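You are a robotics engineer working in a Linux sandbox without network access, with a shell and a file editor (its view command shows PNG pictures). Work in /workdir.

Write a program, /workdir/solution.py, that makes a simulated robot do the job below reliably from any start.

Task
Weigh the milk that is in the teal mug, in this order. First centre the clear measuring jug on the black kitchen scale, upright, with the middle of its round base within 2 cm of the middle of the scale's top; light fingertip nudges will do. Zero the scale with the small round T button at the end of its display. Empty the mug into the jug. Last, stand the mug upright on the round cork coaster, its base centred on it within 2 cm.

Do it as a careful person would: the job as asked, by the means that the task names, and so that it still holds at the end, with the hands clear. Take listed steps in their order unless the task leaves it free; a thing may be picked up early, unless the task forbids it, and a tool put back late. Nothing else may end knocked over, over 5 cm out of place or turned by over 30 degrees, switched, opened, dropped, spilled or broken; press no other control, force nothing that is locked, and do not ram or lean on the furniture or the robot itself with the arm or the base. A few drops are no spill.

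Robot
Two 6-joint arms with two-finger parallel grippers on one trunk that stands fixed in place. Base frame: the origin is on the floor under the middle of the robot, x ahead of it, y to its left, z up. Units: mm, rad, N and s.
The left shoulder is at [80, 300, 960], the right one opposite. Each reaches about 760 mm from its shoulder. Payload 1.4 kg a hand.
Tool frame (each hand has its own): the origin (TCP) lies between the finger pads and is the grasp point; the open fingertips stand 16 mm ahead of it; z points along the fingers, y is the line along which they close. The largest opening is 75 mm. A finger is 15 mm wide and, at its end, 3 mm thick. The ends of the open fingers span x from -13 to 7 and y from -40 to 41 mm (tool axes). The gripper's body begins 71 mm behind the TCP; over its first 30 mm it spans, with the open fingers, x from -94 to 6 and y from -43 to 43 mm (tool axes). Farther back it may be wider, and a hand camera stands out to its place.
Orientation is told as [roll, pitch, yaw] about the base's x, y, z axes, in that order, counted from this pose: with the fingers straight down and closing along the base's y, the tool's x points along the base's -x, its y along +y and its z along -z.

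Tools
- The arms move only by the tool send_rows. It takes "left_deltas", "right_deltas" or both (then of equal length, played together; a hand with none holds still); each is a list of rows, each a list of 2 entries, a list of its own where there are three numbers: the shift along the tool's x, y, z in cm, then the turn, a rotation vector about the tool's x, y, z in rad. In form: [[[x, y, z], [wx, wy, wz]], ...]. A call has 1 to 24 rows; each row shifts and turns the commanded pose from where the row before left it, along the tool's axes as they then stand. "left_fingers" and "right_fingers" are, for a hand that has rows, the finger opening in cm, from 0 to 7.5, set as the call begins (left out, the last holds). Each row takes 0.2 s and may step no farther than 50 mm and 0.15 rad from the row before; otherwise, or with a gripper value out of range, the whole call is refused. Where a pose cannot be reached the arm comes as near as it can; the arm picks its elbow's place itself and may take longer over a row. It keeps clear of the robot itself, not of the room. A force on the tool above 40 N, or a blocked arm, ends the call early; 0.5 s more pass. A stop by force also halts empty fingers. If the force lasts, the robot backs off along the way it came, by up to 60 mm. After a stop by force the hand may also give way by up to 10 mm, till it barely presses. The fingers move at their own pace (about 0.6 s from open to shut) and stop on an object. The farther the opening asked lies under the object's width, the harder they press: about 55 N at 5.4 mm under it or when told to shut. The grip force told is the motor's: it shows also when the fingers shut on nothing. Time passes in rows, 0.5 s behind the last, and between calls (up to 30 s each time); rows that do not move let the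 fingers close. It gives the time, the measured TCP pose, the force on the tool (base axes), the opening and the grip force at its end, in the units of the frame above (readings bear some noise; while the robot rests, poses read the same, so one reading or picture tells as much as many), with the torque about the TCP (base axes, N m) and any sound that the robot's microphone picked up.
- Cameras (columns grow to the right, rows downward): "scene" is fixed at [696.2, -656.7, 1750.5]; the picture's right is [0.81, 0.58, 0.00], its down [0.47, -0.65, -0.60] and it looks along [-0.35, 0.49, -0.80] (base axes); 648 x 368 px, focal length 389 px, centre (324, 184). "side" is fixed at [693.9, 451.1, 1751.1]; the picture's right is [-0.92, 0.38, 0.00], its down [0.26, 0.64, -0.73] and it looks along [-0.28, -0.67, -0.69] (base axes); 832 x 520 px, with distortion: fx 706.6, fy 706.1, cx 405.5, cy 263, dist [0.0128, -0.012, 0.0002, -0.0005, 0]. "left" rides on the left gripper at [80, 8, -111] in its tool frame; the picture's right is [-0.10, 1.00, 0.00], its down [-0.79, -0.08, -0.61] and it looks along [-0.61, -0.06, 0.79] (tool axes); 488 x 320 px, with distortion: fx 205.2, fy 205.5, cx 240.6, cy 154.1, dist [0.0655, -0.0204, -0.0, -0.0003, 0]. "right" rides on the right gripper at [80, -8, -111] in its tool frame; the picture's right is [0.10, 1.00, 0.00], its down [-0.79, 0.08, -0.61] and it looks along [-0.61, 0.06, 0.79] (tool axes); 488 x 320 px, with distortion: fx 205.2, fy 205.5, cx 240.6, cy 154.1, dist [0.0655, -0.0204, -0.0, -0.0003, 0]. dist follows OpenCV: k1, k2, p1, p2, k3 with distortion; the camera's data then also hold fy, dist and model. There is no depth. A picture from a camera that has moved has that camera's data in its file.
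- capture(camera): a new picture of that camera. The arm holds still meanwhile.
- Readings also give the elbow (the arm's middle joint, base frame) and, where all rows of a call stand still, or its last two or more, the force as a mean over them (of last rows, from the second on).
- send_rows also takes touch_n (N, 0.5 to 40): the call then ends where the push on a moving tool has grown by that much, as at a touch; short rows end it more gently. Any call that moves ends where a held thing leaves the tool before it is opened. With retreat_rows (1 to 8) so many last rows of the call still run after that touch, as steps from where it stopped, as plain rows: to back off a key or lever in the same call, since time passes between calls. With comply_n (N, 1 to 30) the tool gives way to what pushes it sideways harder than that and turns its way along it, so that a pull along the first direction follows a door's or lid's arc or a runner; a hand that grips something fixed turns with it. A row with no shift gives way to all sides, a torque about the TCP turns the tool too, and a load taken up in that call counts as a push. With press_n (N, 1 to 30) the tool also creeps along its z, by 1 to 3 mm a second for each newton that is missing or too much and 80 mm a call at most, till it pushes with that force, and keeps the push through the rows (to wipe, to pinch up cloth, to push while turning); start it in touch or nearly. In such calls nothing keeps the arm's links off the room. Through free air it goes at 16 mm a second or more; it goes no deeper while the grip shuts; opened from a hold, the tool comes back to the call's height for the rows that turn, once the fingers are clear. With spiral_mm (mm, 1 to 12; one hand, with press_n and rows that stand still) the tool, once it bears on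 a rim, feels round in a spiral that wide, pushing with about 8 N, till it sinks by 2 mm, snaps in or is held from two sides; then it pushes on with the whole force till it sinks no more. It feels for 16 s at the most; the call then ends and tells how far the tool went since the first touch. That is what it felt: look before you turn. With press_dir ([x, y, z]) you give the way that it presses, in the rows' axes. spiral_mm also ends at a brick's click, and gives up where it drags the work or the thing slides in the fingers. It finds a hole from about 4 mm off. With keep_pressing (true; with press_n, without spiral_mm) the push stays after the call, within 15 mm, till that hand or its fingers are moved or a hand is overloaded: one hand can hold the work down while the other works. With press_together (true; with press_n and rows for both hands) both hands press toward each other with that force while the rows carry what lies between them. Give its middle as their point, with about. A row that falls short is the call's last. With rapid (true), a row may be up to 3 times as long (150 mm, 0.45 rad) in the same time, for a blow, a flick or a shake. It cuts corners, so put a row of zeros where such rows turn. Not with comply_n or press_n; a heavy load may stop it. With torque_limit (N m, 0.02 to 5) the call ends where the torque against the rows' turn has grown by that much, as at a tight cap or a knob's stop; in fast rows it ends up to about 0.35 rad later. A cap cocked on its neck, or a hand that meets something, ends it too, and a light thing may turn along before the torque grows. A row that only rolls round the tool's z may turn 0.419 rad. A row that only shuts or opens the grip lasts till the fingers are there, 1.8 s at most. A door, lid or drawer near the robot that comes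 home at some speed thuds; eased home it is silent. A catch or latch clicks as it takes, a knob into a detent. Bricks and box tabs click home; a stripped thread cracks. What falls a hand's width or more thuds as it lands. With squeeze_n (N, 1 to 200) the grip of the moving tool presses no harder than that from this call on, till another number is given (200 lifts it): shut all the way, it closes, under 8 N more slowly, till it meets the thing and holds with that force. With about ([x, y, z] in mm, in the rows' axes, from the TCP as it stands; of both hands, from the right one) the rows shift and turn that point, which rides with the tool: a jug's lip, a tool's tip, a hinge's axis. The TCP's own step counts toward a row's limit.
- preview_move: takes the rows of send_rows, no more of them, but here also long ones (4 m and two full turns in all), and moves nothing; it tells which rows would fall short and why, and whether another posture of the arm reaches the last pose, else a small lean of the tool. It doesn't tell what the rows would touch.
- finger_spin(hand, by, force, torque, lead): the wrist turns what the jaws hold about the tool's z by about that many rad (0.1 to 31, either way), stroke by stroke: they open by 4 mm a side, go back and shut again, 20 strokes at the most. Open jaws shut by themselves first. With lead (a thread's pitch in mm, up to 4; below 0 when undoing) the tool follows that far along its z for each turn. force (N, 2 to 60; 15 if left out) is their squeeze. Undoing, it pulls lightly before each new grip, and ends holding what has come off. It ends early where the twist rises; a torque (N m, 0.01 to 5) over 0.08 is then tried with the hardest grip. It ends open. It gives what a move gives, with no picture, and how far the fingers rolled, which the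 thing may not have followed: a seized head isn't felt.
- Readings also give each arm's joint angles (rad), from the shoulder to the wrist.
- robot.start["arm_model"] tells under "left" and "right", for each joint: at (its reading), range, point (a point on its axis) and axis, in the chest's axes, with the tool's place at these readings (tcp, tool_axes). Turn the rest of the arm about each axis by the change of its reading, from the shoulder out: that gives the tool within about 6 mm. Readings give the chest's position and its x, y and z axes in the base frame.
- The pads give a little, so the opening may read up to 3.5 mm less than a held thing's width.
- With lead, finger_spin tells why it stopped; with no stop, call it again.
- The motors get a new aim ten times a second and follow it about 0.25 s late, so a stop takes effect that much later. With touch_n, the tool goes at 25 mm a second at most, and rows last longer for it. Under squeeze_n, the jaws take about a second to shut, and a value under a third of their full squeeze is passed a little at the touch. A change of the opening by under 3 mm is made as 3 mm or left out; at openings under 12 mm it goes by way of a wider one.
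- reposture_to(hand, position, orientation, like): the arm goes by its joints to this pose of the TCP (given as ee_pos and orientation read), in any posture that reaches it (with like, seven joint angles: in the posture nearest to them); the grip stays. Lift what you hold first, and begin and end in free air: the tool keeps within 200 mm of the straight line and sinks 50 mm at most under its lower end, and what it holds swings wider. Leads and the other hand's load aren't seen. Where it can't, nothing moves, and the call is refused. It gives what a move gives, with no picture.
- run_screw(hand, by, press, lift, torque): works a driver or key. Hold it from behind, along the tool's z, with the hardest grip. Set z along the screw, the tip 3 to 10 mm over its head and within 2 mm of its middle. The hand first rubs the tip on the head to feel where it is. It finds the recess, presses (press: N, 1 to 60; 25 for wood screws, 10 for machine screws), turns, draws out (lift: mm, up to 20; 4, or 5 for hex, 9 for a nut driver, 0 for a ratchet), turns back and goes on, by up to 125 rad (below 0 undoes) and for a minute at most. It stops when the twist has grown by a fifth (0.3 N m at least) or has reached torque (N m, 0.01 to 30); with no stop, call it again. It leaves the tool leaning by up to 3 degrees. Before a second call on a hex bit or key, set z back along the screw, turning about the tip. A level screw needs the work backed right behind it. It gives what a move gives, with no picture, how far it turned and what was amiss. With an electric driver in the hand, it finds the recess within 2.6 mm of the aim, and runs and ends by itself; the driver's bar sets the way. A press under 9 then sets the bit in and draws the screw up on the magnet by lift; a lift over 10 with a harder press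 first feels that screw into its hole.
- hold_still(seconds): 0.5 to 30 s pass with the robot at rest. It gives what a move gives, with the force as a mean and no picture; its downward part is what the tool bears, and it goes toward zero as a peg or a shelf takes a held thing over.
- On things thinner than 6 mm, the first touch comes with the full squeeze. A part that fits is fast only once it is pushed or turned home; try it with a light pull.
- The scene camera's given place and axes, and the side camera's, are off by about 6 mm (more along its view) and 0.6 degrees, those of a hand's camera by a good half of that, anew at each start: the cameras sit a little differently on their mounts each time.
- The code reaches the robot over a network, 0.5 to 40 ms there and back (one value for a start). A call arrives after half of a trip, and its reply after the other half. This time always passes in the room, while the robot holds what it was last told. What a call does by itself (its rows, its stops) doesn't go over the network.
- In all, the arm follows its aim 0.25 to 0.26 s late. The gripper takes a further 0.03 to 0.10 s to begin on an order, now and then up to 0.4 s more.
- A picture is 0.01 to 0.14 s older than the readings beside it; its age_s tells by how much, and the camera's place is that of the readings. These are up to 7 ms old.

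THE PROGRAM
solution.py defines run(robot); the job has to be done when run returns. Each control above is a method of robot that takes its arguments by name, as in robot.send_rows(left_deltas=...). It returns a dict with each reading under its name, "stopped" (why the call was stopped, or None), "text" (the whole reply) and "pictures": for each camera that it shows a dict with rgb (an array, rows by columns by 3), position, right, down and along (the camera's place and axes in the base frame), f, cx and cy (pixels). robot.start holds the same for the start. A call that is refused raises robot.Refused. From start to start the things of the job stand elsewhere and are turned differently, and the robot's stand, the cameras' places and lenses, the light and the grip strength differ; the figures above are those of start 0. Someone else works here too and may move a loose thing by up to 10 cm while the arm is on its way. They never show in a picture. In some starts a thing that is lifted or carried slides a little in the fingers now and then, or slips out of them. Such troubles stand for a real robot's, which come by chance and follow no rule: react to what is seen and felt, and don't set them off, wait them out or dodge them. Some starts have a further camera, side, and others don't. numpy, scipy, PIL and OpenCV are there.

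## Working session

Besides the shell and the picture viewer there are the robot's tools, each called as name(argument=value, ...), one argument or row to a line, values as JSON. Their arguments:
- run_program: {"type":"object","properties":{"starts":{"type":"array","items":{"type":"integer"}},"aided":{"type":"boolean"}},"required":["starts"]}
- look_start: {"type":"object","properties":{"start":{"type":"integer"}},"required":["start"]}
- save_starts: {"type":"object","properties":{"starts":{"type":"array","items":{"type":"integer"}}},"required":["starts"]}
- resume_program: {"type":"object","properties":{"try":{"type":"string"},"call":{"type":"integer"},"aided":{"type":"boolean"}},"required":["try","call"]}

Start 0 reads:
clock: 0.0
left_ee_pos: [306.7, 300.0, 1032.5]
left_orientation: [0.007, -0.005, -0.01]
left_contact_force: [-0.4, -1.0, 0.7]
left_wrist_torque: [-0.01, -0.01, 0.0]
left_finger_gap: 75.0
left_grip_force: 0.1
left_joint angles: [0.005, 0.084, 0.0, 1.527, 1.525, 1.578, -0.005]
left_elbow: [101.9, 300.1, 1223.1]
right_ee_pos: [237.0, -463.3, 1034.5]
right_orientation: [-0.01, 0.0, -0.005]
right_contact_force: [0.4, 0.7, 1.0]
right_wrist_torque: [0.01, 0.02, 0.0]
right_finger_gap: 75.0
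right_grip_force: 0.0
right_joint angles: [-0.632, 0.023, 0.0, 1.585, 1.527, 1.578, -0.627]
right_elbow: [81.0, -314.8, 1223.9]
chest position: [0.0, 0.1, 960.0]
chest axes: [[1.0, 0.0, 0.0], [0.0, 1.0, 0.0], [0.0, 0.0, 1.0]]
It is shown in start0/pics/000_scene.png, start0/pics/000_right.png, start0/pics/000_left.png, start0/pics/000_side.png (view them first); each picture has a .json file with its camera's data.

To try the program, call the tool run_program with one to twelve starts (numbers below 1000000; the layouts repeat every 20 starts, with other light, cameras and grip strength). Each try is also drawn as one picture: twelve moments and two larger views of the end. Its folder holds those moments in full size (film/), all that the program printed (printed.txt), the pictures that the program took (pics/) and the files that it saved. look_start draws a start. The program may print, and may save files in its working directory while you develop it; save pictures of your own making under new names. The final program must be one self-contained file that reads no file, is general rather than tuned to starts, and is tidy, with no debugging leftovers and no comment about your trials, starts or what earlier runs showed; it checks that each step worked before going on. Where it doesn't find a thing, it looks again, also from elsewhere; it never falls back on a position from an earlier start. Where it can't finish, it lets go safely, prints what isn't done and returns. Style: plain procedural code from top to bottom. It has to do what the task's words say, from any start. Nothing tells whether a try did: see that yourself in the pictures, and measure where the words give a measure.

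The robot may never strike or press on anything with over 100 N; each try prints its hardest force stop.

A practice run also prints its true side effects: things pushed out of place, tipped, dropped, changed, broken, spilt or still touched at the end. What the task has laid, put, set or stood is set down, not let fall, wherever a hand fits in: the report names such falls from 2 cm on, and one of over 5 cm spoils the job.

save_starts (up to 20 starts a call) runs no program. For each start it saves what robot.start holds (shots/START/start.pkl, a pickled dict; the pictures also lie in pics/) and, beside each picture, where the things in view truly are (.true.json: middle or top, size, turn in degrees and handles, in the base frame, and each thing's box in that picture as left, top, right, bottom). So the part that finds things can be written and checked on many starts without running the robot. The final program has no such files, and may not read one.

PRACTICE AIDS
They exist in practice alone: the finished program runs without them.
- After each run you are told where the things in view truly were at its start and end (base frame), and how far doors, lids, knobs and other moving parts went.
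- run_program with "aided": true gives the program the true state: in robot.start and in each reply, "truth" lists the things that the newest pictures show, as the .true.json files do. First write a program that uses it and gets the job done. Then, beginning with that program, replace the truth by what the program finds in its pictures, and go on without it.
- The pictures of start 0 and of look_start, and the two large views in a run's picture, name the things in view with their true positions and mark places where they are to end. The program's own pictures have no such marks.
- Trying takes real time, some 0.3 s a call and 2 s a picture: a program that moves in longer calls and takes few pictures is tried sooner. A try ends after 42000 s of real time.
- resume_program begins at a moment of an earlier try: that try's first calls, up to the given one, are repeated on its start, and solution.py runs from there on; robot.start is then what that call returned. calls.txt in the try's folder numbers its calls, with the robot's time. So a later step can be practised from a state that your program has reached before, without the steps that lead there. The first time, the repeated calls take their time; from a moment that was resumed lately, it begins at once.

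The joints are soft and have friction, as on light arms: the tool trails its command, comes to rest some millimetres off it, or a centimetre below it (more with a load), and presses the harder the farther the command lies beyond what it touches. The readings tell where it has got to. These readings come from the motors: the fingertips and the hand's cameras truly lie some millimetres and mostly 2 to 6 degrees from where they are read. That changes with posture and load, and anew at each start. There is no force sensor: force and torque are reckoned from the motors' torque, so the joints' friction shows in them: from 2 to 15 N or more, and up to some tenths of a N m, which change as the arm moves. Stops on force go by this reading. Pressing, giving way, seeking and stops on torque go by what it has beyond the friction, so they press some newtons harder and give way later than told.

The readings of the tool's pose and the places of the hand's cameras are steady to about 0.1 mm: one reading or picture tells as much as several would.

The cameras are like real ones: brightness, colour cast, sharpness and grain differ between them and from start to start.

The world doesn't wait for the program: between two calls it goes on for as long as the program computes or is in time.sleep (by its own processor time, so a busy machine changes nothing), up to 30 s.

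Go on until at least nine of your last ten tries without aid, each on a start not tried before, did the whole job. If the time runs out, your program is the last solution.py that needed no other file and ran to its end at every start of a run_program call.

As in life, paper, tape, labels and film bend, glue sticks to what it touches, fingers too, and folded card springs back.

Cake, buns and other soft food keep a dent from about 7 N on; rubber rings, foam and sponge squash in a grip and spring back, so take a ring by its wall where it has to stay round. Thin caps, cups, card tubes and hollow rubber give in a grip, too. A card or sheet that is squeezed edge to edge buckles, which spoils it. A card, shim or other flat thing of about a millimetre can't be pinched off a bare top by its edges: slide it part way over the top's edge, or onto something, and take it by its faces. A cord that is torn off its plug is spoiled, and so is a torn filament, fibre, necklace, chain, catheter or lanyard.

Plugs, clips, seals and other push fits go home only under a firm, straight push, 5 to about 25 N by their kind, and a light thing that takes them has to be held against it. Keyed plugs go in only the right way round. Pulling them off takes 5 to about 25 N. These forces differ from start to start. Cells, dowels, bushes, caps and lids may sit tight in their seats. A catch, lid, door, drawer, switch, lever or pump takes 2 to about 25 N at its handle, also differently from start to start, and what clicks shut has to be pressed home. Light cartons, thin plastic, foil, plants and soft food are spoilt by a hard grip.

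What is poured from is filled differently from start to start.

```bash
cd /workdir; ls -laR . | head -50; cat start0/pics/*.json; nproc; free -g; python3 -V; pip list 2>/dev/null | head -50
```

```text
.:
total 16
drwxr-xr-x  4 agent agent 4096 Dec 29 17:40 .
drwxr-xr-x 22 root  root  4096 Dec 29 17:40 ..
drwxr-xr-x  2 agent agent 4096 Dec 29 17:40 pics
drwxr-xr-x  3 agent agent 4096 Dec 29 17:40 start0

./pics:
total 8
drwxr-xr-x 2 agent agent 4096 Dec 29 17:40 .
drwxr-xr-x 4 agent agent 4096 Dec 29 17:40 ..

./start0:
total 12
drwxr-xr-x 3 agent agent 4096 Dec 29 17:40 .
drwxr-xr-x 4 agent agent 4096 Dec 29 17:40 ..
drwxr-xr-x 2 agent agent 4096 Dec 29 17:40 pics

./start0/pics:
total 1548
drwxr-xr-x 2 agent agent   4096 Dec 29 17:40 .
drwxr-xr-x 3 agent agent   4096 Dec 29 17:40 ..
-rw-r--r-- 1 agent agent    274 Jan  1  1970 000_left.json
-rw-r--r-- 1 agent agent 236671 Jan  1  1970 000_left.png
-rw-r--r-- 1 agent agent    274 Jan  1  1970 000_right.json
-rw-r--r-- 1 agent agent 211437 Jan  1  1970 000_right.png
-rw-r--r-- 1 agent agent    196 Jan  1  1970 000_scene.json
-rw-r--r-- 1 agent agent 395945 Jan  1  1970 000_scene.png
-rw-r--r-- 1 agent agent    274 Jan  1  1970 000_side.json
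-rw-r--r-- 1 agent agent 709381 Jan  1  1970 000_side.png
{"position": [225.7, 308.1, 1145.1], "right": [0.1084, 0.9941, 0.0059], "down": [0.7836, -0.0892, 0.6149], "along": [0.6118, -0.0621, -0.7886], "f": 205.2, "cx": 240.6, "cy": 154.1, "fy": 205.5, "dist": [0.0655, -0.0204, -0.0, -0.0003, 0], "model": "radial", "age_s": 0.033}{"position": [156.7, -469.3, 1145.7], "right": [-0.092, 0.9957, -0.0108], "down": [0.7875, 0.0794, 0.6111], "along": [0.6094, 0.0477, -0.7914], "f": 205.2, "cx": 240.6, "cy": 154.1, "fy": 205.5, "dist": [0.0655, -0.0204, -0.0, -0.0003, 0], "model": "radial", "age_s": 0.027}{"position": [696.2, -656.7, 1750.5], "right": [0.8141, 0.5808, 0.0], "down": [0.4661, -0.6534, -0.5965], "along": [-0.3464, 0.4856, -0.8026], "f": 389.1, "cx": 324.0, "cy": 184.0, "age_s": 0.024}{"position": [693.9, 451.1, 1751.1], "right": [-0.9246, 0.3809, 0.0], "down": [0.2621, 0.6363, -0.7255], "along": [-0.2763, -0.6708, -0.6882], "f": 706.6, "cx": 405.5, "cy": 263.0, "fy": 706.1, "dist": [0.0128, -0.012, 0.0002, -0.0005, 0], "model": "radial", "age_s": 0.037}2
               total        used        free      shared  buff/cache   available
Mem:               3           0           3           0           0           3
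Swap:              0           0           0
Python 3.13.15
```

View /workdir/start0/pics/000_scene.png

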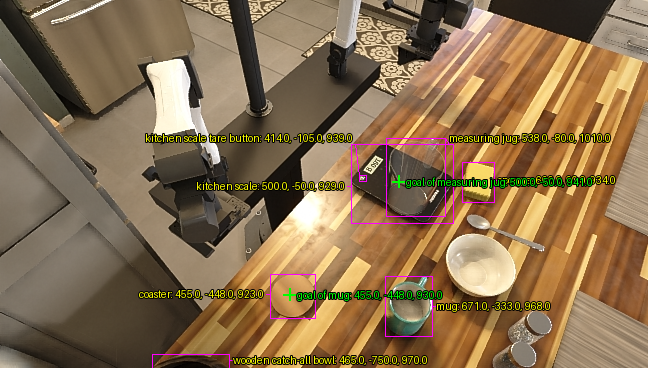

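View /workdir/start0/pics/000_side.png

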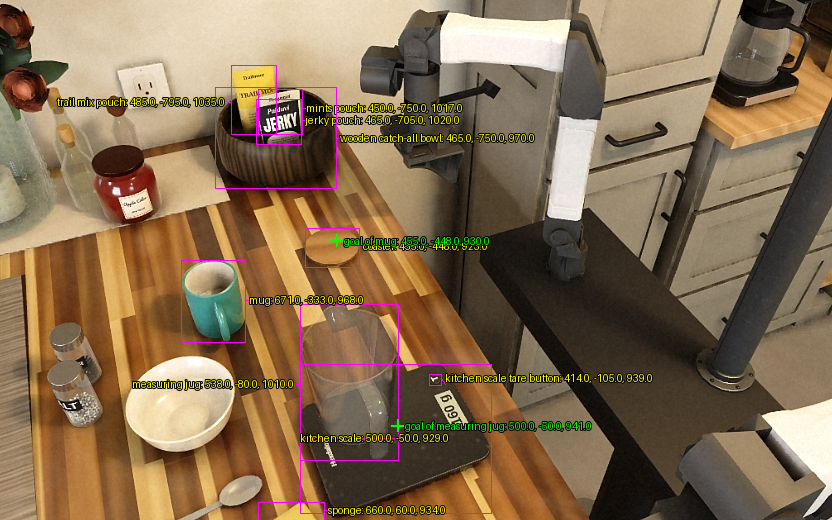

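View /workdir/start0/pics/000_left.png

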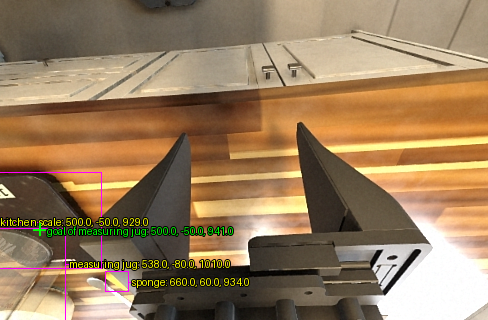

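View /workdir/start0/pics/000_right.png

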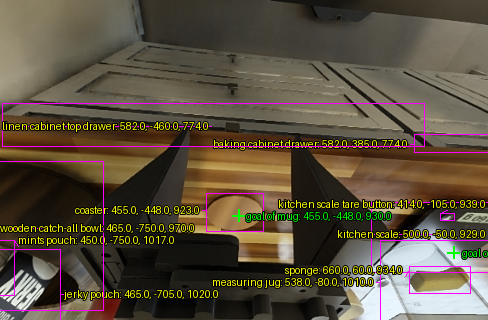

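save_starts(
  starts=[0,1,2,3,4,5,6,7,8,9,10,11,12,13,14,15,16,17,18,19],
)

```text
shots/0: start.pkl, pics/000_scene.true.json, pics/000_right.true.json, pics/000_left.true.json, pics/000_side.true.json
shots/1: start.pkl, pics/000_scene.true.json, pics/000_right.true.json, pics/000_left.true.json, pics/000_side.true.json
shots/2: start.pkl, pics/000_scene.true.json, pics/000_right.true.json, pics/000_left.true.json, pics/000_side.true.json
shots/3: start.pkl, pics/000_scene.true.json, pics/000_right.true.json, pics/000_left.true.json, pics/000_side.true.json
shots/4: start.pkl, pics/000_scene.true.json, pics/000_right.true.json, pics/000_left.true.json, pics/000_side.true.json
shots/5: start.pkl, pics/000_scene.true.json, pics/000_right.true.json, pics/000_left.true.json, pics/000_side.true.json
shots/6: start.pkl, pics/000_scene.true.json, pics/000_right.true.json, pics/000_left.true.json, pics/000_side.true.json
shots/7: start.pkl, pics/000_scene.true.json, pics/000_right.true.json, pics/000_left.true.json, pics/000_side.true.json
shots/8: start.pkl, pics/000_scene.true.json, pics/000_right.true.json, pics/000_left.true.json, pics/000_side.true.json
shots/9: start.pkl, pics/000_scene.true.json, pics/000_right.true.json, pics/000_left.true.json, pics/000_side.true.json
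shots/10: start.pkl, pics/000_scene.true.json, pics/000_right.true.json, pics/000_left.true.json, pics/000_side.true.json
shots/11: start.pkl, pics/000_scene.true.json, pics/000_right.true.json, pics/000_left.true.json, pics/000_side.true.json
shots/12: start.pkl, pics/000_scene.true.json, pics/000_right.true.json, pics/000_left.true.json, pics/000_side.true.json
shots/13: start.pkl, pics/000_scene.true.json, pics/000_right.true.json, pics/000_left.true.json, pics/000_side.true.json
shots/14: start.pkl, pics/000_scene.true.json, pics/000_right.true.json, pics/000_left.true.json, pics/000_side.true.json
shots/15: start.pkl, pics/000_scene.true.json, pics/000_right.true.json, pics/000_left.true.json, pics/000_side.true.json
shots/16: start.pkl, pics/000_scene.true.json, pics/000_right.true.json, pics/000_left.true.json, pics/000_side.true.json
shots/17: start.pkl, pics/000_scene.true.json, pics/000_right.true.json, pics/000_left.true.json, pics/000_side.true.json
shots/18: start.pkl, pics/000_scene.true.json, pics/000_right.true.json, pics/000_left.true.json, pics/000_side.true.json
shots/19: start.pkl, pics/000_scene.true.json, pics/000_right.true.json, pics/000_left.true.json, pics/000_side.true.json
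```

```bash
cd /workdir; ls shots/0 shots/0/pics shots/1/pics; cat shots/0/pics/000_scene.true.json; echo; python3 -c "
import pickle
d=pickle.load(open('shots/0/start.pkl','rb'))
for k,v in d.items():
    if k=='pictures':
        for c,p in v.items(): print(c,{a:(b.shape if a=='rgb' else b) for a,b in p.items()})
    else: print(k,':',v)
"
```

```text
shots/0:
pics
start.pkl

shots/0/pics:
000_left.json
000_left.png
000_left.true.json
000_right.json
000_right.png
000_right.true.json
000_scene.json
000_scene.png
000_scene.true.json
000_side.json
000_side.png
000_side.true.json

shots/1/pics:
000_left.json
000_left.png
000_left.true.json
000_right.json
000_right.png
000_right.true.json
000_scene.json
000_scene.png
000_scene.true.json
000_side.json
000_side.png
000_side.true.json
{"time_s": 0.0, "things": [{"name": "measuring jug", "centre": [538.0, -80.0, 1010.0], "size": [173.0, 120.0, 145.0], "yaw": 90.0, "tilt": 0, "foot_top_z": [938.0, 1083.0], "handles": [[538.0, 0.0, 1018.0]], "box": [386, 138, 445, 216]}, {"name": "kitchen scale", "centre": [500.0, -50.0, 929.0], "size": [170.0, 220.0, 18.0], "yaw": -90.0, "tilt": 0, "foot_top_z": [920.0, 938.0], "box": [351, 144, 453, 223]}, {"name": "kitchen scale tare button", "centre": [414.0, -105.0, 939.0], "handles": [[414.0, -105.0, 941.0]], "moves": "slides", "axis": [0.0, 0.0, -1.0], "now": -0.0, "shut_open": [0.0, 2.0], "box": [359, 175, 366, 181]}, {"name": "mug", "centre": [671.0, -333.0, 968.0], "size": [117.0, 78.0, 95.0], "yaw": 90.0, "tilt": 0, "foot_top_z": [920.0, 1015.0], "handles": [[671.0, -282.0, 974.0]], "box": [385, 276, 432, 336]}, {"name": "coaster", "centre": [455.0, -448.0, 923.0], "size": [96.0, 96.0, 7.0], "yaw": -10.0, "tilt": 0, "foot_top_z": [920.0, 927.0], "box": [270, 274, 315, 318]}, {"name":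 "jerky pouch", "centre": [465.0, -705.0, 1020.0], "size": [80.0, 37.0, 100.0], "yaw": -180.0, "tilt": 0, "foot_top_z": [970.0, 1070.0]}, {"name": "mints pouch", "centre": [450.0, -750.0, 1017.0], "size": [80.0, 32.0, 95.0], "yaw": -180.0, "tilt": 0, "foot_top_z": [970.0, 1065.0]}, {"name": "wooden catch-all bowl", "centre": [465.0, -750.0, 970.0], "size": [232.0, 232.0, 100.0], "yaw": 90.0, "tilt": 0, "foot_top_z": [920.0, 1020.0], "box": [152, 354, 229, 368]}, {"name": "baking cabinet drawer", "centre": [582.0, 385.0, 774.0], "handles": [[358.0, 385.0, 804.0]], "moves": "slides", "axis": [-1.0, 0.0, 0.0], "now": 0.0, "shut_open": [0.0, 385.0]}, {"name": "trail mix pouch", "centre": [485.0, -795.0, 1035.0], "size": [80.0, 37.0, 130.0], "yaw": -180.0, "tilt": 0, "foot_top_z": [970.0, 1100.0]}, {"name": "linen cabinet top drawer", "centre": [582.0, -460.0, 774.0], "handles": [[358.0, -460.0, 804.0]], "moves": "slides", "axis": [-1.0, 0.0, 0.0], "now": 0.0, "shut_open": [0.0, 385.0]}, {"name": "sponge", "centre": [660.0, 60.0, 934.0], "corners": [[618.0, 98.0, 932.0], [643.0, 6.0, 936.0], [702.0, 22.0, 936.0], [677.0, 114.0, 936.0]], "top_z": 948.0, "box": [462, 162, 494, 202]}]}
stopped : None
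text : clock: 0.0
left_ee_pos: [306.7, 300.0, 1032.5]
left_orientation: [0.007, -0.005, -0.01]
left_contact_force: [-0.4, -1.0, 0.7]
left_wrist_torque: [-0.01, -0.01, 0.0]
left_finger_gap: 75.0
left_grip_force: 0.1
left_joint angles: [0.005, 0.084, 0.0, 1.527, 1.525, 1.578, -0.005]
left_elbow: [101.9, 300.1, 1223.1]
right_ee_pos: [237.0, -463.3, 1034.5]
right_orientation: [-0.01, 0.0, -0.005]
right_contact_force: [0.4, 0.7, 1.0]
right_wrist_torque: [0.01, 0.02, 0.0]
right_finger_gap: 75.0
right_grip_force: 0.0
right_joint angles: [-0.632, 0.023, 0.0, 1.585, 1.527, 1.578, -0.627]
right_elbow: [81.0, -314.8, 1223.9]
chest position: [0.0, 0.1, 960.0]
chest axes: [[1.0, 0.0, 0.0], [0.0, 1.0, 0.0], [0.0, 0.0, 1.0]]
clock : 0.0
left_ee_pos : [306.7, 300.0, 1032.5]
left_orientation : [0.007, -0.005, -0.01]
left_contact_force : [-0.4, -1.0, 0.7]
left_wrist_torque : [-0.01, -0.01, 0.0]
left_finger_gap : 75.0
left_grip_force : 0.1
left_joint angles : [0.005, 0.084, 0.0, 1.527, 1.525, 1.578, -0.005]
left_elbow : [101.9, 300.1, 1223.1]
right_ee_pos : [237.0, -463.3, 1034.5]
right_orientation : [-0.01, 0.0, -0.005]
right_contact_force : [0.4, 0.7, 1.0]
right_wrist_torque : [0.01, 0.02, 0.0]
right_finger_gap : 75.0
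right_grip_force : 0.0
right_joint angles : [-0.632, 0.023, 0.0, 1.585, 1.527, 1.578, -0.627]
right_elbow : [81.0, -314.8, 1223.9]
chest position : [0.0, 0.1, 960.0]
chest axes : [[1.0, 0.0, 0.0], [0.0, 1.0, 0.0], [0.0, 0.0, 1.0]]
scene {'position': array([ 696.2, -656.7, 1750.5]), 'right': array([0.8141, 0.5808, 0.    ]), 'down': array([ 0.4661, -0.6534, -0.5965]), 'along': array([-0.3464,  0.4856, -0.8026]), 'f': 389.1, 'cx': 324.0, 'cy': 184.0, 'age_s': 0.024, 'rgb': (368, 648, 3)}
right {'position': array([ 156.7, -469.3, 1145.7]), 'right': array([-0.092 ,  0.9957, -0.0108]), 'down': array([0.7875, 0.0794, 0.6111]), 'along': array([ 0.6094,  0.0477, -0.7914]), 'f': 205.2, 'cx': 240.6, 'cy': 154.1, 'fy': 205.5, 'dist': array([ 0.0655, -0.0204, -0.    , -0.0003,  0.    ]), 'model': 'radial', 'age_s': 0.027, 'rgb': (320, 488, 3)}
left {'position': array([ 225.7,  308.1, 1145.1]), 'right': array([0.1084, 0.9941, 0.0059]), 'down': array([ 0.7836, -0.0892,  0.6149]), 'along': array([ 0.6118, -0.0621, -0.7886]), 'f': 205.2, 'cx': 240.6, 'cy': 154.1, 'fy': 205.5, 'dist': array([ 0.0655, -0.0204, -0.    , -0.0003,  0.    ]), 'model': 'radial', 'age_s': 0.033, 'rgb': (320, 488, 3)}
side {'position': array([ 693.9,  451.1, 1751.1]), 'right': array([-0.9246,  0.3809,  0.    ]), 'down': array([ 0.2621,  0.6363, -0.7255]), 'along': array([-0.2763, -0.6708, -0.6882]), 'f': 706.6, 'cx': 405.5, 'cy': 263.0, 'fy': 706.1, 'dist': array([ 0.0128, -0.012 ,  0.0002, -0.0005,  0.    ]), 'model': 'radial', 'age_s': 0.037, 'rgb': (520, 832, 3)}
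arm_model : {'left': {'at': [0.00576, 0.0843, 0.0, 1.52646, 1.52594, 1.5776, -0.00541], 'range': [[-2.58309, 3.01942], [-1.53589, 2.05949], [0.0, 0.0], [0.03491, 3.05433], [-1.53589, 1.53589], [0.03491, 3.10669], [-2.05949, 2.05949]], 'point': [[60.0, 300.0, -40.9], [80.0, 299.9, 0.0], [80.0, 299.9, 0.0], [102.2, 299.7, 263.1], [349.4, 298.3, 313.2], [389.3, 298.1, 239.4], [350.0, 298.6, 203.9]], 'axis': [[0.0, 0.0, -1.0], [0.0057, 1.0, 0.0], [0.0, 0.0, 0.0], [0.0057, 1.0, 0.0], [0.0057, 1.0, 0.0], [1.0, -0.0057, 0.0048], [-0.0048, -0.0067, 1.0]], 'slides': [False, False, False, False, False, False, False], 'tcp': [306.6, 300.0, 72.7], 'tool_axes': [[-0.9999, 0.011, -0.0047], [0.011, 0.9999, 0.0068], [0.0048, 0.0067, -1.0]]}, 'right': {'at': [-0.63233, 0.02356, 0.0, 1.58424, 1.52751, 1.5783, -0.62675], 'range': [[-2.58309, 3.01942], [-1.53589, 2.05949], [0.0, 0.0], [0.03491, 3.05433], [-1.53589, 1.53589], [0.03491, 3.10669], [-2.05949, 2.05949]], 'point': [[60.0, -300.0, -40.9], [76.1, -311.8, 0.0], [76.1, -311.8, 0.0], [81.2, -315.5, 263.9], [280.4, -461.5, 314.8], [312.7, -485.1, 241.1], [280.8, -462.1, 205.5]], 'axis': [[0.0, 0.0, 1.0], [0.591, 0.8067, 0.0], [0.0, 0.0, 0.0], [0.591, 0.8067, 0.0], [0.591, 0.8067, 0.0], [-0.8067, 0.591, -0.0064], [0.0007, -0.0098, -1.0]], 'slides': [False, False, False, False, False, False, False], 'tcp': [236.9, -463.2, 74.5], 'tool_axes': [[-1.0, 0.0056, -0.0008], [0.0056, 0.9999, -0.0098], [0.0007, -0.0098, -1.0]]}}
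```

```bash
cd /workdir; cat > tab.py <<'E'
import json,pickle,glob,sys
import numpy as np
for s in (map(int,sys.argv[1:]) if len(sys.argv)>1 else range(20)):
    d=pickle.load(open(f'shots/{s}/start.pkl','rb'))
    T={}
    for f in glob.glob(f'shots/{s}/pics/*.true.json'):
        for t in json.load(open(f))['things']: T[t['name']]=t
    print('==',s,list(d['pictures']),d['left_ee_pos'],d['right_ee_pos'],d['chest position'])
    for c in ('scene','side'):
        if c in d['pictures']:
            p=d['pictures'][c]; print('  ',c,p['position'],p['along'],p['f'],p['rgb'].shape)
    for n in ('measuring jug','kitchen scale','kitchen scale tare button','mug','coaster'):
        t=T.get(n)
        if t: print('  ',n,t['centre'],t.get('size'),t.get('yaw'),t.get('foot_top_z'),t.get('handles'))
    print('   others',[(n,t['centre']) for n,t in T.items() if n not in ('measuring jug','kitchen scale','kitchen scale tare button','mug','coaster') and 'drawer' not in n and 'pouch' not in n])
E
python3 tab.py
```

```text
== 0 ['scene', 'right', 'left', 'side'] [306.7, 300.0, 1032.5] [237.0, -463.3, 1034.5] [0.0, 0.1, 960.0]
   scene [ 696.2 -656.7 1750.5] [-0.3464  0.4856 -0.8026] 389.1 (368, 648, 3)
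   side [ 693.9  451.1 1751.1] [-0.2763 -0.6708 -0.6882] 706.6 (520, 832, 3)
   measuring jug [538.0, -80.0, 1010.0] [173.0, 120.0, 145.0] 90.0 [938.0, 1083.0] [[538.0, 0.0, 1018.0]]
   kitchen scale [500.0, -50.0, 929.0] [170.0, 220.0, 18.0] -90.0 [920.0, 938.0] None
   kitchen scale tare button [414.0, -105.0, 939.0] None None None [[414.0, -105.0, 941.0]]
   mug [671.0, -333.0, 968.0] [117.0, 78.0, 95.0] 90.0 [920.0, 1015.0] [[671.0, -282.0, 974.0]]
   coaster [455.0, -448.0, 923.0] [96.0, 96.0, 7.0] -10.0 [920.0, 927.0] None
   others [('wooden catch-all bowl', [465.0, -750.0, 970.0]), ('sponge', [660.0, 60.0, 934.0])]
== 1 ['scene', 'right', 'left', 'side'] [306.3, 300.6, 1033.0] [236.7, -462.9, 1034.7] [0.1, 0.0, 960.1]
   scene [ 925.4 -447.1 1780.7] [-0.5777  0.2272 -0.784 ] 492.5 (368, 648, 3)
   side [1114.4  352.5 2042.9] [-0.5329 -0.4095 -0.7405] 706.6 (520, 832, 3)
   measuring jug [538.0, -80.0, 1010.0] [173.0, 120.0, 145.0] 90.0 [938.0, 1083.0] [[538.0, 0.0, 1018.0]]
   kitchen scale [500.0, -50.0, 929.0] [170.0, 220.0, 18.0] -90.0 [920.0, 938.0] None
   kitchen scale tare button [414.0, -105.0, 939.0] None None None [[414.0, -105.0, 941.0]]
   mug [516.0, -273.0, 968.0] [117.0, 78.0, 95.0] 90.0 [920.0, 1015.0] [[516.0, -222.0, 974.0]]
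   coaster [478.0, -481.0, 923.0] [96.0, 96.0, 7.0] 88.0 [920.0, 927.0] None
   others [('wooden catch-all bowl', [465.0, -750.0, 970.0]), ('sponge', [660.0, 60.0, 934.0])]
== 2 ['scene', 'right', 'left', 'side'] [306.7, 299.9, 1033.2] [238.0, -464.1, 1035.0] [0.1, 0.0, 960.0]
   scene [1270.3 -647.5 1860. ] [-0.69    0.3336 -0.6423] 505.5 (368, 648, 3)
   side [ 549.6  595.4 1648.6] [-0.1633 -0.7961 -0.5828] 706.6 (520, 832, 3)
   measuring jug [538.0, -80.0, 1010.0] [173.0, 120.0, 145.0] 90.0 [938.0, 1083.0] [[538.0, 0.0, 1018.0]]
   kitchen scale [500.0, -50.0, 929.0] [170.0, 220.0, 18.0] -90.0 [920.0, 938.0] None
   kitchen scale tare button [414.0, -105.0, 939.0] None None None [[414.0, -105.0, 941.0]]
   mug [573.0, -248.0, 968.0] [117.0, 78.0, 95.0] 90.0 [920.0, 1015.0] [[573.0, -197.0, 974.0]]
   coaster [478.0, -478.0, 923.0] [96.0, 96.0, 7.0] -180.0 [920.0, 927.0] None
   others [('wooden catch-all bowl', [465.0, -750.0, 970.0]), ('sponge', [660.0, 60.0, 934.0])]
== 3 ['scene', 'right', 'left', 'side'] [305.6, 301.2, 884.7] [305.4, -300.2, 884.0] [-0.1, -0.0, 959.9]
   scene [1132.  -596.2 2085.9] [-0.5626  0.2439 -0.7899] 505.5 (368, 648, 3)
   side [ 931.   197.5 1816.2] [-0.5121 -0.4155 -0.7517] 706.6 (520, 832, 3)
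   measuring jug [588.0, -130.0, 1010.0] [173.0, 120.0, 145.0] 90.0 [938.0, 1083.0] [[588.0, -50.0, 1018.0]]
   kitchen scale [550.0, -100.0, 929.0] [170.0, 220.0, 18.0] -90.0 [920.0, 938.0] None
   kitchen scale tare button [464.0, -155.0, 939.0] None None None [[464.0, -155.0, 941.0]]
   mug [533.0, -301.0, 968.0] [117.0, 78.0, 95.0] 90.0 [920.0, 1015.0] [[533.0, -250.0, 974.0]]
   coaster [434.0, -539.0, 923.0] [96.0, 96.0, 7.0] -17.0 [920.0, 927.0] None
   others []
== 4 ['scene', 'right', 'left', 'side'] [306.0, 300.6, 1033.0] [237.0, -462.5, 1034.4] [-0.2, -0.1, 960.2]
   scene [ 902.2 -526.4 1756.7] [-0.5247  0.325  -0.7868] 412.7 (368, 648, 3)
   side [ 112.2  650.3 2028.9] [ 0.2052 -0.5929 -0.7787] 662.4 (520, 832, 3)
   measuring jug [538.0, -80.0, 1010.0] [173.0, 120.0, 145.0] 90.0 [938.0, 1083.0] [[538.0, 0.0, 1018.0]]
   kitchen scale [500.0, -50.0, 929.0] [170.0, 220.0, 18.0] -90.0 [920.0, 938.0] None
   kitchen scale tare button [414.0, -105.0, 939.0] None None None [[414.0, -105.0, 941.0]]
   mug [635.0, -369.0, 968.0] [117.0, 78.0, 95.0] 90.0 [920.0, 1015.0] [[635.0, -318.0, 974.0]]
   coaster [473.0, -458.0, 923.0] [96.0, 96.0, 7.0] -106.0 [920.0, 927.0] None
   others [('wooden catch-all bowl', [465.0, -750.0, 970.0]), ('sponge', [660.0, 60.0, 934.0])]
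== 5 ['scene', 'right', 'left', 'side'] [236.2, 462.8, 1034.6] [236.9, -462.9, 1034.5] [-0.0, 0.1, 959.9]
   scene [ 796.8 -481.1 1884. ] [-0.4417  0.2047 -0.8735] 505.5 (368, 648, 3)
   side [ 948.2  167.2 1884.7] [-0.5194 -0.3862 -0.7623] 706.6 (520, 832, 3)
   measuring jug [538.0, -180.0, 1010.0] [173.0, 120.0, 145.0] 90.0 [938.0, 1083.0] [[538.0, -100.0, 1018.0]]
   kitchen scale [500.0, -150.0, 929.0] [170.0, 220.0, 18.0] -90.0 [920.0, 938.0] None
   kitchen scale tare button [414.0, -205.0, 939.0] None None None [[414.0, -205.0, 941.0]]
   mug [535.0, -419.0, 968.0] [117.0, 78.0, 95.0] 90.0 [920.0, 1015.0] [[535.0, -368.0, 974.0]]
   coaster [379.0, -484.0, 923.0] [96.0, 96.0, 7.0] -42.0 [920.0, 927.0] None
   others []
== 6 ['scene', 'right', 'left', 'side'] [396.8, 299.7, 885.4] [305.4, -298.0, 884.6] [-0.2, 0.0, 960.0]
   scene [1069.8 -451.1 1617. ] [-0.661   0.3613 -0.6577] 505.5 (368, 648, 3)
   side [ 907.5  499.6 1617.3] [-0.4268 -0.6732 -0.6039] 706.6 (520, 832, 3)
   measuring jug [688.0, -30.0, 1010.0] [173.0, 120.0, 145.0] 90.0 [938.0, 1083.0] [[688.0, 50.0, 1018.0]]
   kitchen scale [650.0, 0.0, 929.0] [170.0, 220.0, 18.0] -90.0 [920.0, 938.0] None
   kitchen scale tare button [564.0, -55.0, 939.0] None None None [[564.0, -55.0, 941.0]]
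   mug [630.0, -314.0, 968.0] [117.0, 78.0, 95.0] 90.0 [920.0, 1015.0] [[630.0, -263.0, 974.0]]
   coaster [509.0, -360.0, 923.0] [96.0, 96.0, 7.0] 5.0 [920.0, 927.0] None
   others []
== 7 ['scene', 'right', 'left', 'side'] [308.2, 302.8, 886.0] [306.9, -298.2, 884.6] [0.1, 0.2, 960.1]
   scene [ 909.5 -638.9 1770.9] [-0.383   0.4352 -0.8148] 359.4 (368, 648, 3)
   side [1521.7 -727.1 2315.4] [-0.5735  0.3049 -0.7603] 706.6 (520, 832, 3)
   measuring jug [638.0, -80.0, 1010.0] [173.0, 120.0, 145.0] 90.0 [938.0, 1083.0] [[638.0, 0.0, 1018.0]]
   kitchen scale [600.0, -50.0, 929.0] [170.0, 220.0, 18.0] -90.0 [920.0, 938.0] None
   kitchen scale tare button [514.0, -105.0, 939.0] None None None [[514.0, -105.0, 941.0]]
   mug [554.0, -281.0, 968.0] [117.0, 78.0, 95.0] 90.0 [920.0, 1015.0] [[554.0, -230.0, 974.0]]
   coaster [688.0, -449.0, 923.0] [96.0, 96.0, 7.0] -150.0 [920.0, 927.0] None
   others []
== 8 ['scene', 'right', 'left', 'side'] [306.3, 300.0, 1033.0] [236.8, -462.1, 1034.5] [0.1, 0.0, 960.0]
   scene [ 932.3  292.9 1727.6] [-0.5511 -0.446  -0.7052] 505.5 (368, 648, 3)
   side [1266.2 -570.  1869.9] [-0.702   0.2875 -0.6515] 706.6 (520, 832, 3)
   measuring jug [538.0, -30.0, 1010.0] [173.0, 120.0, 145.0] 90.0 [938.0, 1083.0] [[538.0, 50.0, 1018.0]]
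   kitchen scale [500.0, 0.0, 929.0] [170.0, 220.0, 18.0] -90.0 [920.0, 938.0] None
   kitchen scale tare button [414.0, -55.0, 939.0] None None None [[414.0, -55.0, 941.0]]
   mug [598.0, -197.0, 968.0] [117.0, 78.0, 95.0] 90.0 [920.0, 1015.0] [[598.0, -146.0, 974.0]]
   coaster [483.0, -403.0, 923.0] [96.0, 96.0, 7.0] 96.0 [920.0, 927.0] None
   others [('wooden catch-all bowl', [465.0, -700.0, 970.0]), ('sponge', [660.0, 110.0, 934.0])]
== 9 ['scene', 'right', 'left', 'side'] [306.4, 301.0, 1033.1] [236.9, -462.5, 1034.3] [-0.0, 0.2, 959.9]
   scene [ 950.5 -494.4 1731.4] [-0.5826  0.2996 -0.7555] 441.5 (368, 648, 3)
   side [ 590.6  562.9 1695.7] [-0.2124 -0.75   -0.6264] 706.6 (520, 832, 3)
   measuring jug [538.0, -80.0, 1010.0] [173.0, 120.0, 145.0] 90.0 [938.0, 1083.0] [[538.0, 0.0, 1018.0]]
   kitchen scale [500.0, -50.0, 929.0] [170.0, 220.0, 18.0] -90.0 [920.0, 938.0] None
   kitchen scale tare button [414.0, -105.0, 939.0] None None None [[414.0, -105.0, 941.0]]
   mug [554.0, -266.0, 968.0] [117.0, 78.0, 95.0] 90.0 [920.0, 1015.0] [[554.0, -215.0, 974.0]]
   coaster [511.0, -451.0, 923.0] [96.0, 96.0, 7.0] -76.0 [920.0, 927.0] None
   others [('wooden catch-all bowl', [465.0, -750.0, 970.0]), ('sponge', [660.0, 60.0, 934.0])]
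== 10 ['scene', 'right', 'left', 'side'] [393.3, 299.6, 887.1] [397.1, -297.4, 885.0] [0.0, 0.0, 960.0]
   scene [1147.4 -411.1 1575.8] [-0.7101  0.3118 -0.6312] 474.3 (368, 648, 3)
   side [ 945.3  698.  1942.4] [-0.3095 -0.6588 -0.6857] 706.6 (520, 832, 3)
   measuring jug [688.0, -30.0, 1010.0] [173.0, 120.0, 145.0] 90.0 [938.0, 1083.0] [[688.0, 50.0, 1018.0]]
   kitchen scale [650.0, 0.0, 929.0] [170.0, 220.0, 18.0] -90.0 [920.0, 938.0] None
   kitchen scale tare button [564.0, -55.0, 939.0] None None None [[564.0, -55.0, 941.0]]
   mug [700.0, -359.0, 968.0] [117.0, 78.0, 95.0] 90.0 [920.0, 1015.0] [[700.0, -308.0, 974.0]]
   coaster [523.0, -317.0, 923.0] [96.0, 96.0, 7.0] 133.0 [920.0, 927.0] None
   others []
== 11 ['scene', 'right', 'left', 'side'] [306.3, 300.3, 1033.3] [237.1, -463.1, 1034.6] [-0.0, -0.0, 960.0]
   scene [1069.8 -557.7 2051.6] [-0.4999  0.331  -0.8004] 505.5 (368, 648, 3)
   side [ 369.9  477.4 1782.3] [ 0.0471 -0.6709 -0.7401] 706.6 (520, 832, 3)
   measuring jug [538.0, -80.0, 1010.0] [173.0, 120.0, 145.0] 90.0 [938.0, 1083.0] [[538.0, 0.0, 1018.0]]
   kitchen scale [500.0, -50.0, 929.0] [170.0, 220.0, 18.0] -90.0 [920.0, 938.0] None
   kitchen scale tare button [414.0, -105.0, 939.0] None None None [[414.0, -105.0, 941.0]]
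   mug [614.0, -324.0, 968.0] [117.0, 78.0, 95.0] 90.0 [920.0, 1015.0] [[614.0, -273.0, 974.0]]
   coaster [509.0, -286.0, 923.0] [96.0, 96.0, 7.0] 92.0 [920.0, 927.0] None
   others [('wooden catch-all bowl', [465.0, -750.0, 970.0]), ('sponge', [660.0, 60.0, 934.0])]
== 12 ['scene', 'right', 'left', 'side'] [306.3, 300.6, 1033.3] [237.4, -463.1, 1034.6] [-0.1, -0.0, 960.0]
   scene [1036.3 -541.4 1691.8] [-0.6771  0.28   -0.6805] 499.7 (368, 648, 3)
   side [ 143.2 1130.3 2164.7] [ 0.1488 -0.7427 -0.6529] 706.6 (520, 832, 3)
   measuring jug [538.0, -80.0, 1010.0] [173.0, 120.0, 145.0] 90.0 [938.0, 1083.0] [[538.0, 0.0, 1018.0]]
   kitchen scale [500.0, -50.0, 929.0] [170.0, 220.0, 18.0] -90.0 [920.0, 938.0] None
   kitchen scale tare button [414.0, -105.0, 939.0] None None None [[414.0, -105.0, 941.0]]
   mug [536.0, -385.0, 968.0] [117.0, 78.0, 95.0] 90.0 [920.0, 1015.0] [[536.0, -334.0, 974.0]]
   coaster [464.0, -541.0, 923.0] [96.0, 96.0, 7.0] 103.0 [920.0, 927.0] None
   others [('wooden catch-all bowl', [465.0, -750.0, 970.0]), ('sponge', [660.0, 60.0, 934.0])]
== 13 ['scene', 'right', 'left', 'side'] [305.7, 300.2, 1033.1] [237.0, -463.4, 1034.5] [-0.0, -0.2, 960.0]
   scene [ 985.8 -568.6 1639.5] [-0.6437  0.3589 -0.6759] 440.2 (368, 648, 3)
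   side [ 706.9  570.1 1640.1] [-0.2857 -0.7655 -0.5766] 706.6 (520, 832, 3)
   measuring jug [538.0, -80.0, 1010.0] [173.0, 120.0, 145.0] 90.0 [938.0, 1083.0] [[538.0, 0.0, 1018.0]]
   kitchen scale [500.0, -50.0, 929.0] [170.0, 220.0, 18.0] -90.0 [920.0, 938.0] None
   kitchen scale tare button [414.0, -105.0, 939.0] None None None [[414.0, -105.0, 941.0]]
   mug [655.0, -327.0, 968.0] [117.0, 78.0, 95.0] 90.0 [920.0, 1015.0] [[655.0, -276.0, 974.0]]
   coaster [516.0, -420.0, 923.0] [96.0, 96.0, 7.0] -158.0 [920.0, 927.0] None
   others [('wooden catch-all bowl', [465.0, -750.0, 970.0]), ('sponge', [660.0, 60.0, 934.0])]
== 14 ['scene', 'right', 'left', 'side'] [303.2, 299.9, 1033.0] [236.8, -463.4, 1034.8] [-0.1, 0.0, 960.1]
   scene [1032.7 -560.9 1620.3] [-0.6815  0.3465 -0.6445] 459.8 (368, 648, 3)
   side [ 889.4  481.9 1620.8] [-0.4871 -0.6651 -0.566 ] 706.6 (520, 832, 3)
   measuring jug [538.0, -80.0, 1010.0] [173.0, 120.0, 145.0] 90.0 [938.0, 1083.0] [[538.0, 0.0, 1018.0]]
   kitchen scale [500.0, -50.0, 929.0] [170.0, 220.0, 18.0] -90.0 [920.0, 938.0] None
   kitchen scale tare button [414.0, -105.0, 939.0] None None None [[414.0, -105.0, 941.0]]
   mug [603.0, -310.0, 968.0] [117.0, 78.0, 95.0] 90.0 [920.0, 1015.0] [[603.0, -259.0, 974.0]]
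   coaster [499.0, -453.0, 923.0] [96.0, 96.0, 7.0] -128.0 [920.0, 927.0] None
   others [('wooden catch-all bowl', [465.0, -750.0, 970.0]), ('sponge', [660.0, 60.0, 934.0])]
== 15 ['scene', 'right', 'left', 'side'] [305.1, 300.0, 1033.2] [236.8, -462.9, 1034.1] [0.1, 0.2, 960.0]
   scene [ 892.4 -465.2 1768.3] [-0.5612  0.2019 -0.8027] 498.0 (368, 648, 3)
   side [1305.4 -753.1 2324.1] [-0.5596  0.2942 -0.7748] 706.6 (520, 832, 3)
   measuring jug [538.0, -180.0, 1010.0] [173.0, 120.0, 145.0] 90.0 [938.0, 1083.0] [[538.0, -100.0, 1018.0]]
   kitchen scale [500.0, -150.0, 929.0] [170.0, 220.0, 18.0] -90.0 [920.0, 938.0] None
   kitchen scale tare button [414.0, -205.0, 939.0] None None None [[414.0, -205.0, 941.0]]
   mug [540.0, -464.0, 968.0] [117.0, 78.0, 95.0] 90.0 [920.0, 1015.0] [[540.0, -413.0, 974.0]]
   coaster [396.0, -468.0, 923.0] [96.0, 96.0, 7.0] -121.0 [920.0, 927.0] None
   others []
== 16 ['scene', 'right', 'left', 'side'] [306.0, 300.9, 1033.5] [237.0, -463.4, 1034.6] [-0.1, -0.2, 959.9]
   scene [ 984.  -483.5 1719.8] [-0.5894  0.3119 -0.7452] 416.8 (368, 648, 3)
   side [1442.1 -795.1 2225.2] [-0.6168  0.3736 -0.6928] 706.6 (520, 832, 3)
   measuring jug [538.0, -30.0, 1010.0] [173.0, 120.0, 145.0] 90.0 [938.0, 1083.0] [[538.0, 50.0, 1018.0]]
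   kitchen scale [500.0, 0.0, 929.0] [170.0, 220.0, 18.0] -90.0 [920.0, 938.0] None
   kitchen scale tare button [414.0, -55.0, 939.0] None None None [[414.0, -55.0, 941.0]]
   mug [536.0, -258.0, 968.0] [117.0, 78.0, 95.0] 90.0 [920.0, 1015.0] [[536.0, -207.0, 974.0]]
   coaster [538.0, -434.0, 923.0] [96.0, 96.0, 7.0] -46.0 [920.0, 927.0] None
   others [('wooden catch-all bowl', [465.0, -700.0, 970.0]), ('sponge', [660.0, 110.0, 934.0])]
== 17 ['scene', 'right', 'left', 'side'] [304.9, 300.0, 1033.3] [236.5, -462.9, 1034.4] [0.1, 0.1, 959.9]
   scene [ 913.9 -654.3 1736.1] [-0.4828  0.4243 -0.7661] 370.5 (368, 648, 3)
   side [ 965.   345.5 1736.6] [-0.5149 -0.5309 -0.6731] 706.6 (520, 832, 3)
   measuring jug [538.0, -80.0, 1010.0] [173.0, 120.0, 145.0] 90.0 [938.0, 1083.0] [[538.0, 0.0, 1018.0]]
   kitchen scale [500.0, -50.0, 929.0] [170.0, 220.0, 18.0] -90.0 [920.0, 938.0] None
   kitchen scale tare button [414.0, -105.0, 939.0] None None None [[414.0, -105.0, 941.0]]
   mug [598.0, -307.0, 968.0] [117.0, 78.0, 95.0] 90.0 [920.0, 1015.0] [[598.0, -256.0, 974.0]]
   coaster [580.0, -496.0, 923.0] [96.0, 96.0, 7.0] -68.0 [920.0, 927.0] None
   others [('wooden catch-all bowl', [465.0, -750.0, 970.0]), ('sponge', [660.0, 60.0, 934.0])]
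== 18 ['scene', 'right', 'left', 'side'] [309.4, 300.6, 886.5] [305.8, -300.0, 884.2] [0.0, 0.0, 960.0]
   scene [ 885.7 -538.5 1768. ] [-0.4982  0.3518 -0.7925] 446.4 (368, 648, 3)
   side [ 882.9  328.5 1766.2] [-0.4691 -0.5062 -0.7237] 706.6 (520, 832, 3)
   measuring jug [588.0, -80.0, 1010.0] [173.0, 120.0, 145.0] 90.0 [938.0, 1083.0] [[588.0, 0.0, 1018.0]]
   kitchen scale [550.0, -50.0, 929.0] [170.0, 220.0, 18.0] -90.0 [920.0, 938.0] None
   kitchen scale tare button [464.0, -105.0, 939.0] None None None [[464.0, -105.0, 941.0]]
   mug [539.0, -274.0, 968.0] [117.0, 78.0, 95.0] 90.0 [920.0, 1015.0] [[539.0, -223.0, 974.0]]
   coaster [477.0, -454.0, 923.0] [96.0, 96.0, 7.0] -67.0 [920.0, 927.0] None
   others []
== 19 ['scene', 'right', 'left', 'side'] [305.9, 301.1, 1032.5] [236.4, -462.4, 1034.3] [0.0, -0.0, 960.0]
   scene [1109.5 -468.3 1559.7] [-0.7678  0.2565 -0.5872] 485.7 (368, 648, 3)
   side [ 800.2  597.3 1560.1] [-0.4651 -0.7152 -0.5217] 706.6 (520, 832, 3)
   measuring jug [538.0, -80.0, 1010.0] [173.0, 120.0, 145.0] 90.0 [938.0, 1083.0] [[538.0, 0.0, 1018.0]]
   kitchen scale [500.0, -50.0, 929.0] [170.0, 220.0, 18.0] -90.0 [920.0, 938.0] None
   kitchen scale tare button [414.0, -105.0, 939.0] None None None [[414.0, -105.0, 941.0]]
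   mug [532.0, -267.0, 968.0] [117.0, 78.0, 95.0] 90.0 [920.0, 1015.0] [[532.0, -216.0, 974.0]]
   coaster [550.0, -430.0, 923.0] [96.0, 96.0, 7.0] -93.0 [920.0, 927.0] None
   others [('wooden catch-all bowl', [465.0, -750.0, 970.0]), ('sponge', [660.0, 60.0, 934.0])]
```

```bash
cd /workdir; cat > mont.py <<'E'
import pickle,cv2,numpy as np,sys
cam=sys.argv[1]; ss=list(map(int,sys.argv[3:]))
ims=[]
for s in ss:
    d=pickle.load(open(f'shots/{s}/start.pkl','rb'))
    if cam not in d['pictures']: continue
    im=d['pictures'][cam]['rgb'][:,:,::-1].copy()
    im=cv2.resize(im,(648,int(648*im.shape[0]/im.shape[1])))
    c=np.zeros((420,648,3),np.uint8); c[:im.shape[0]]=im[:420]
    cv2.putText(c,str(s),(5,25),0,0.9,(0,255,0),2)
    ims.append(c[:380] if cam=='scene' else c)
while len(ims)%3: ims.append(ims[0]*0)
cv2.imwrite(sys.argv[2],np.vstack([np.hstack(ims[i:i+3]) for i in range(0,len(ims),3)]))
E
python3 mont.py scene /tmp/a.png 0 1 2 3 4 5 6 7 8 9 10 11; python3 mont.py scene /tmp/b.png 12 13 14 15 16 17 18 19
```

```text
(no output)
```

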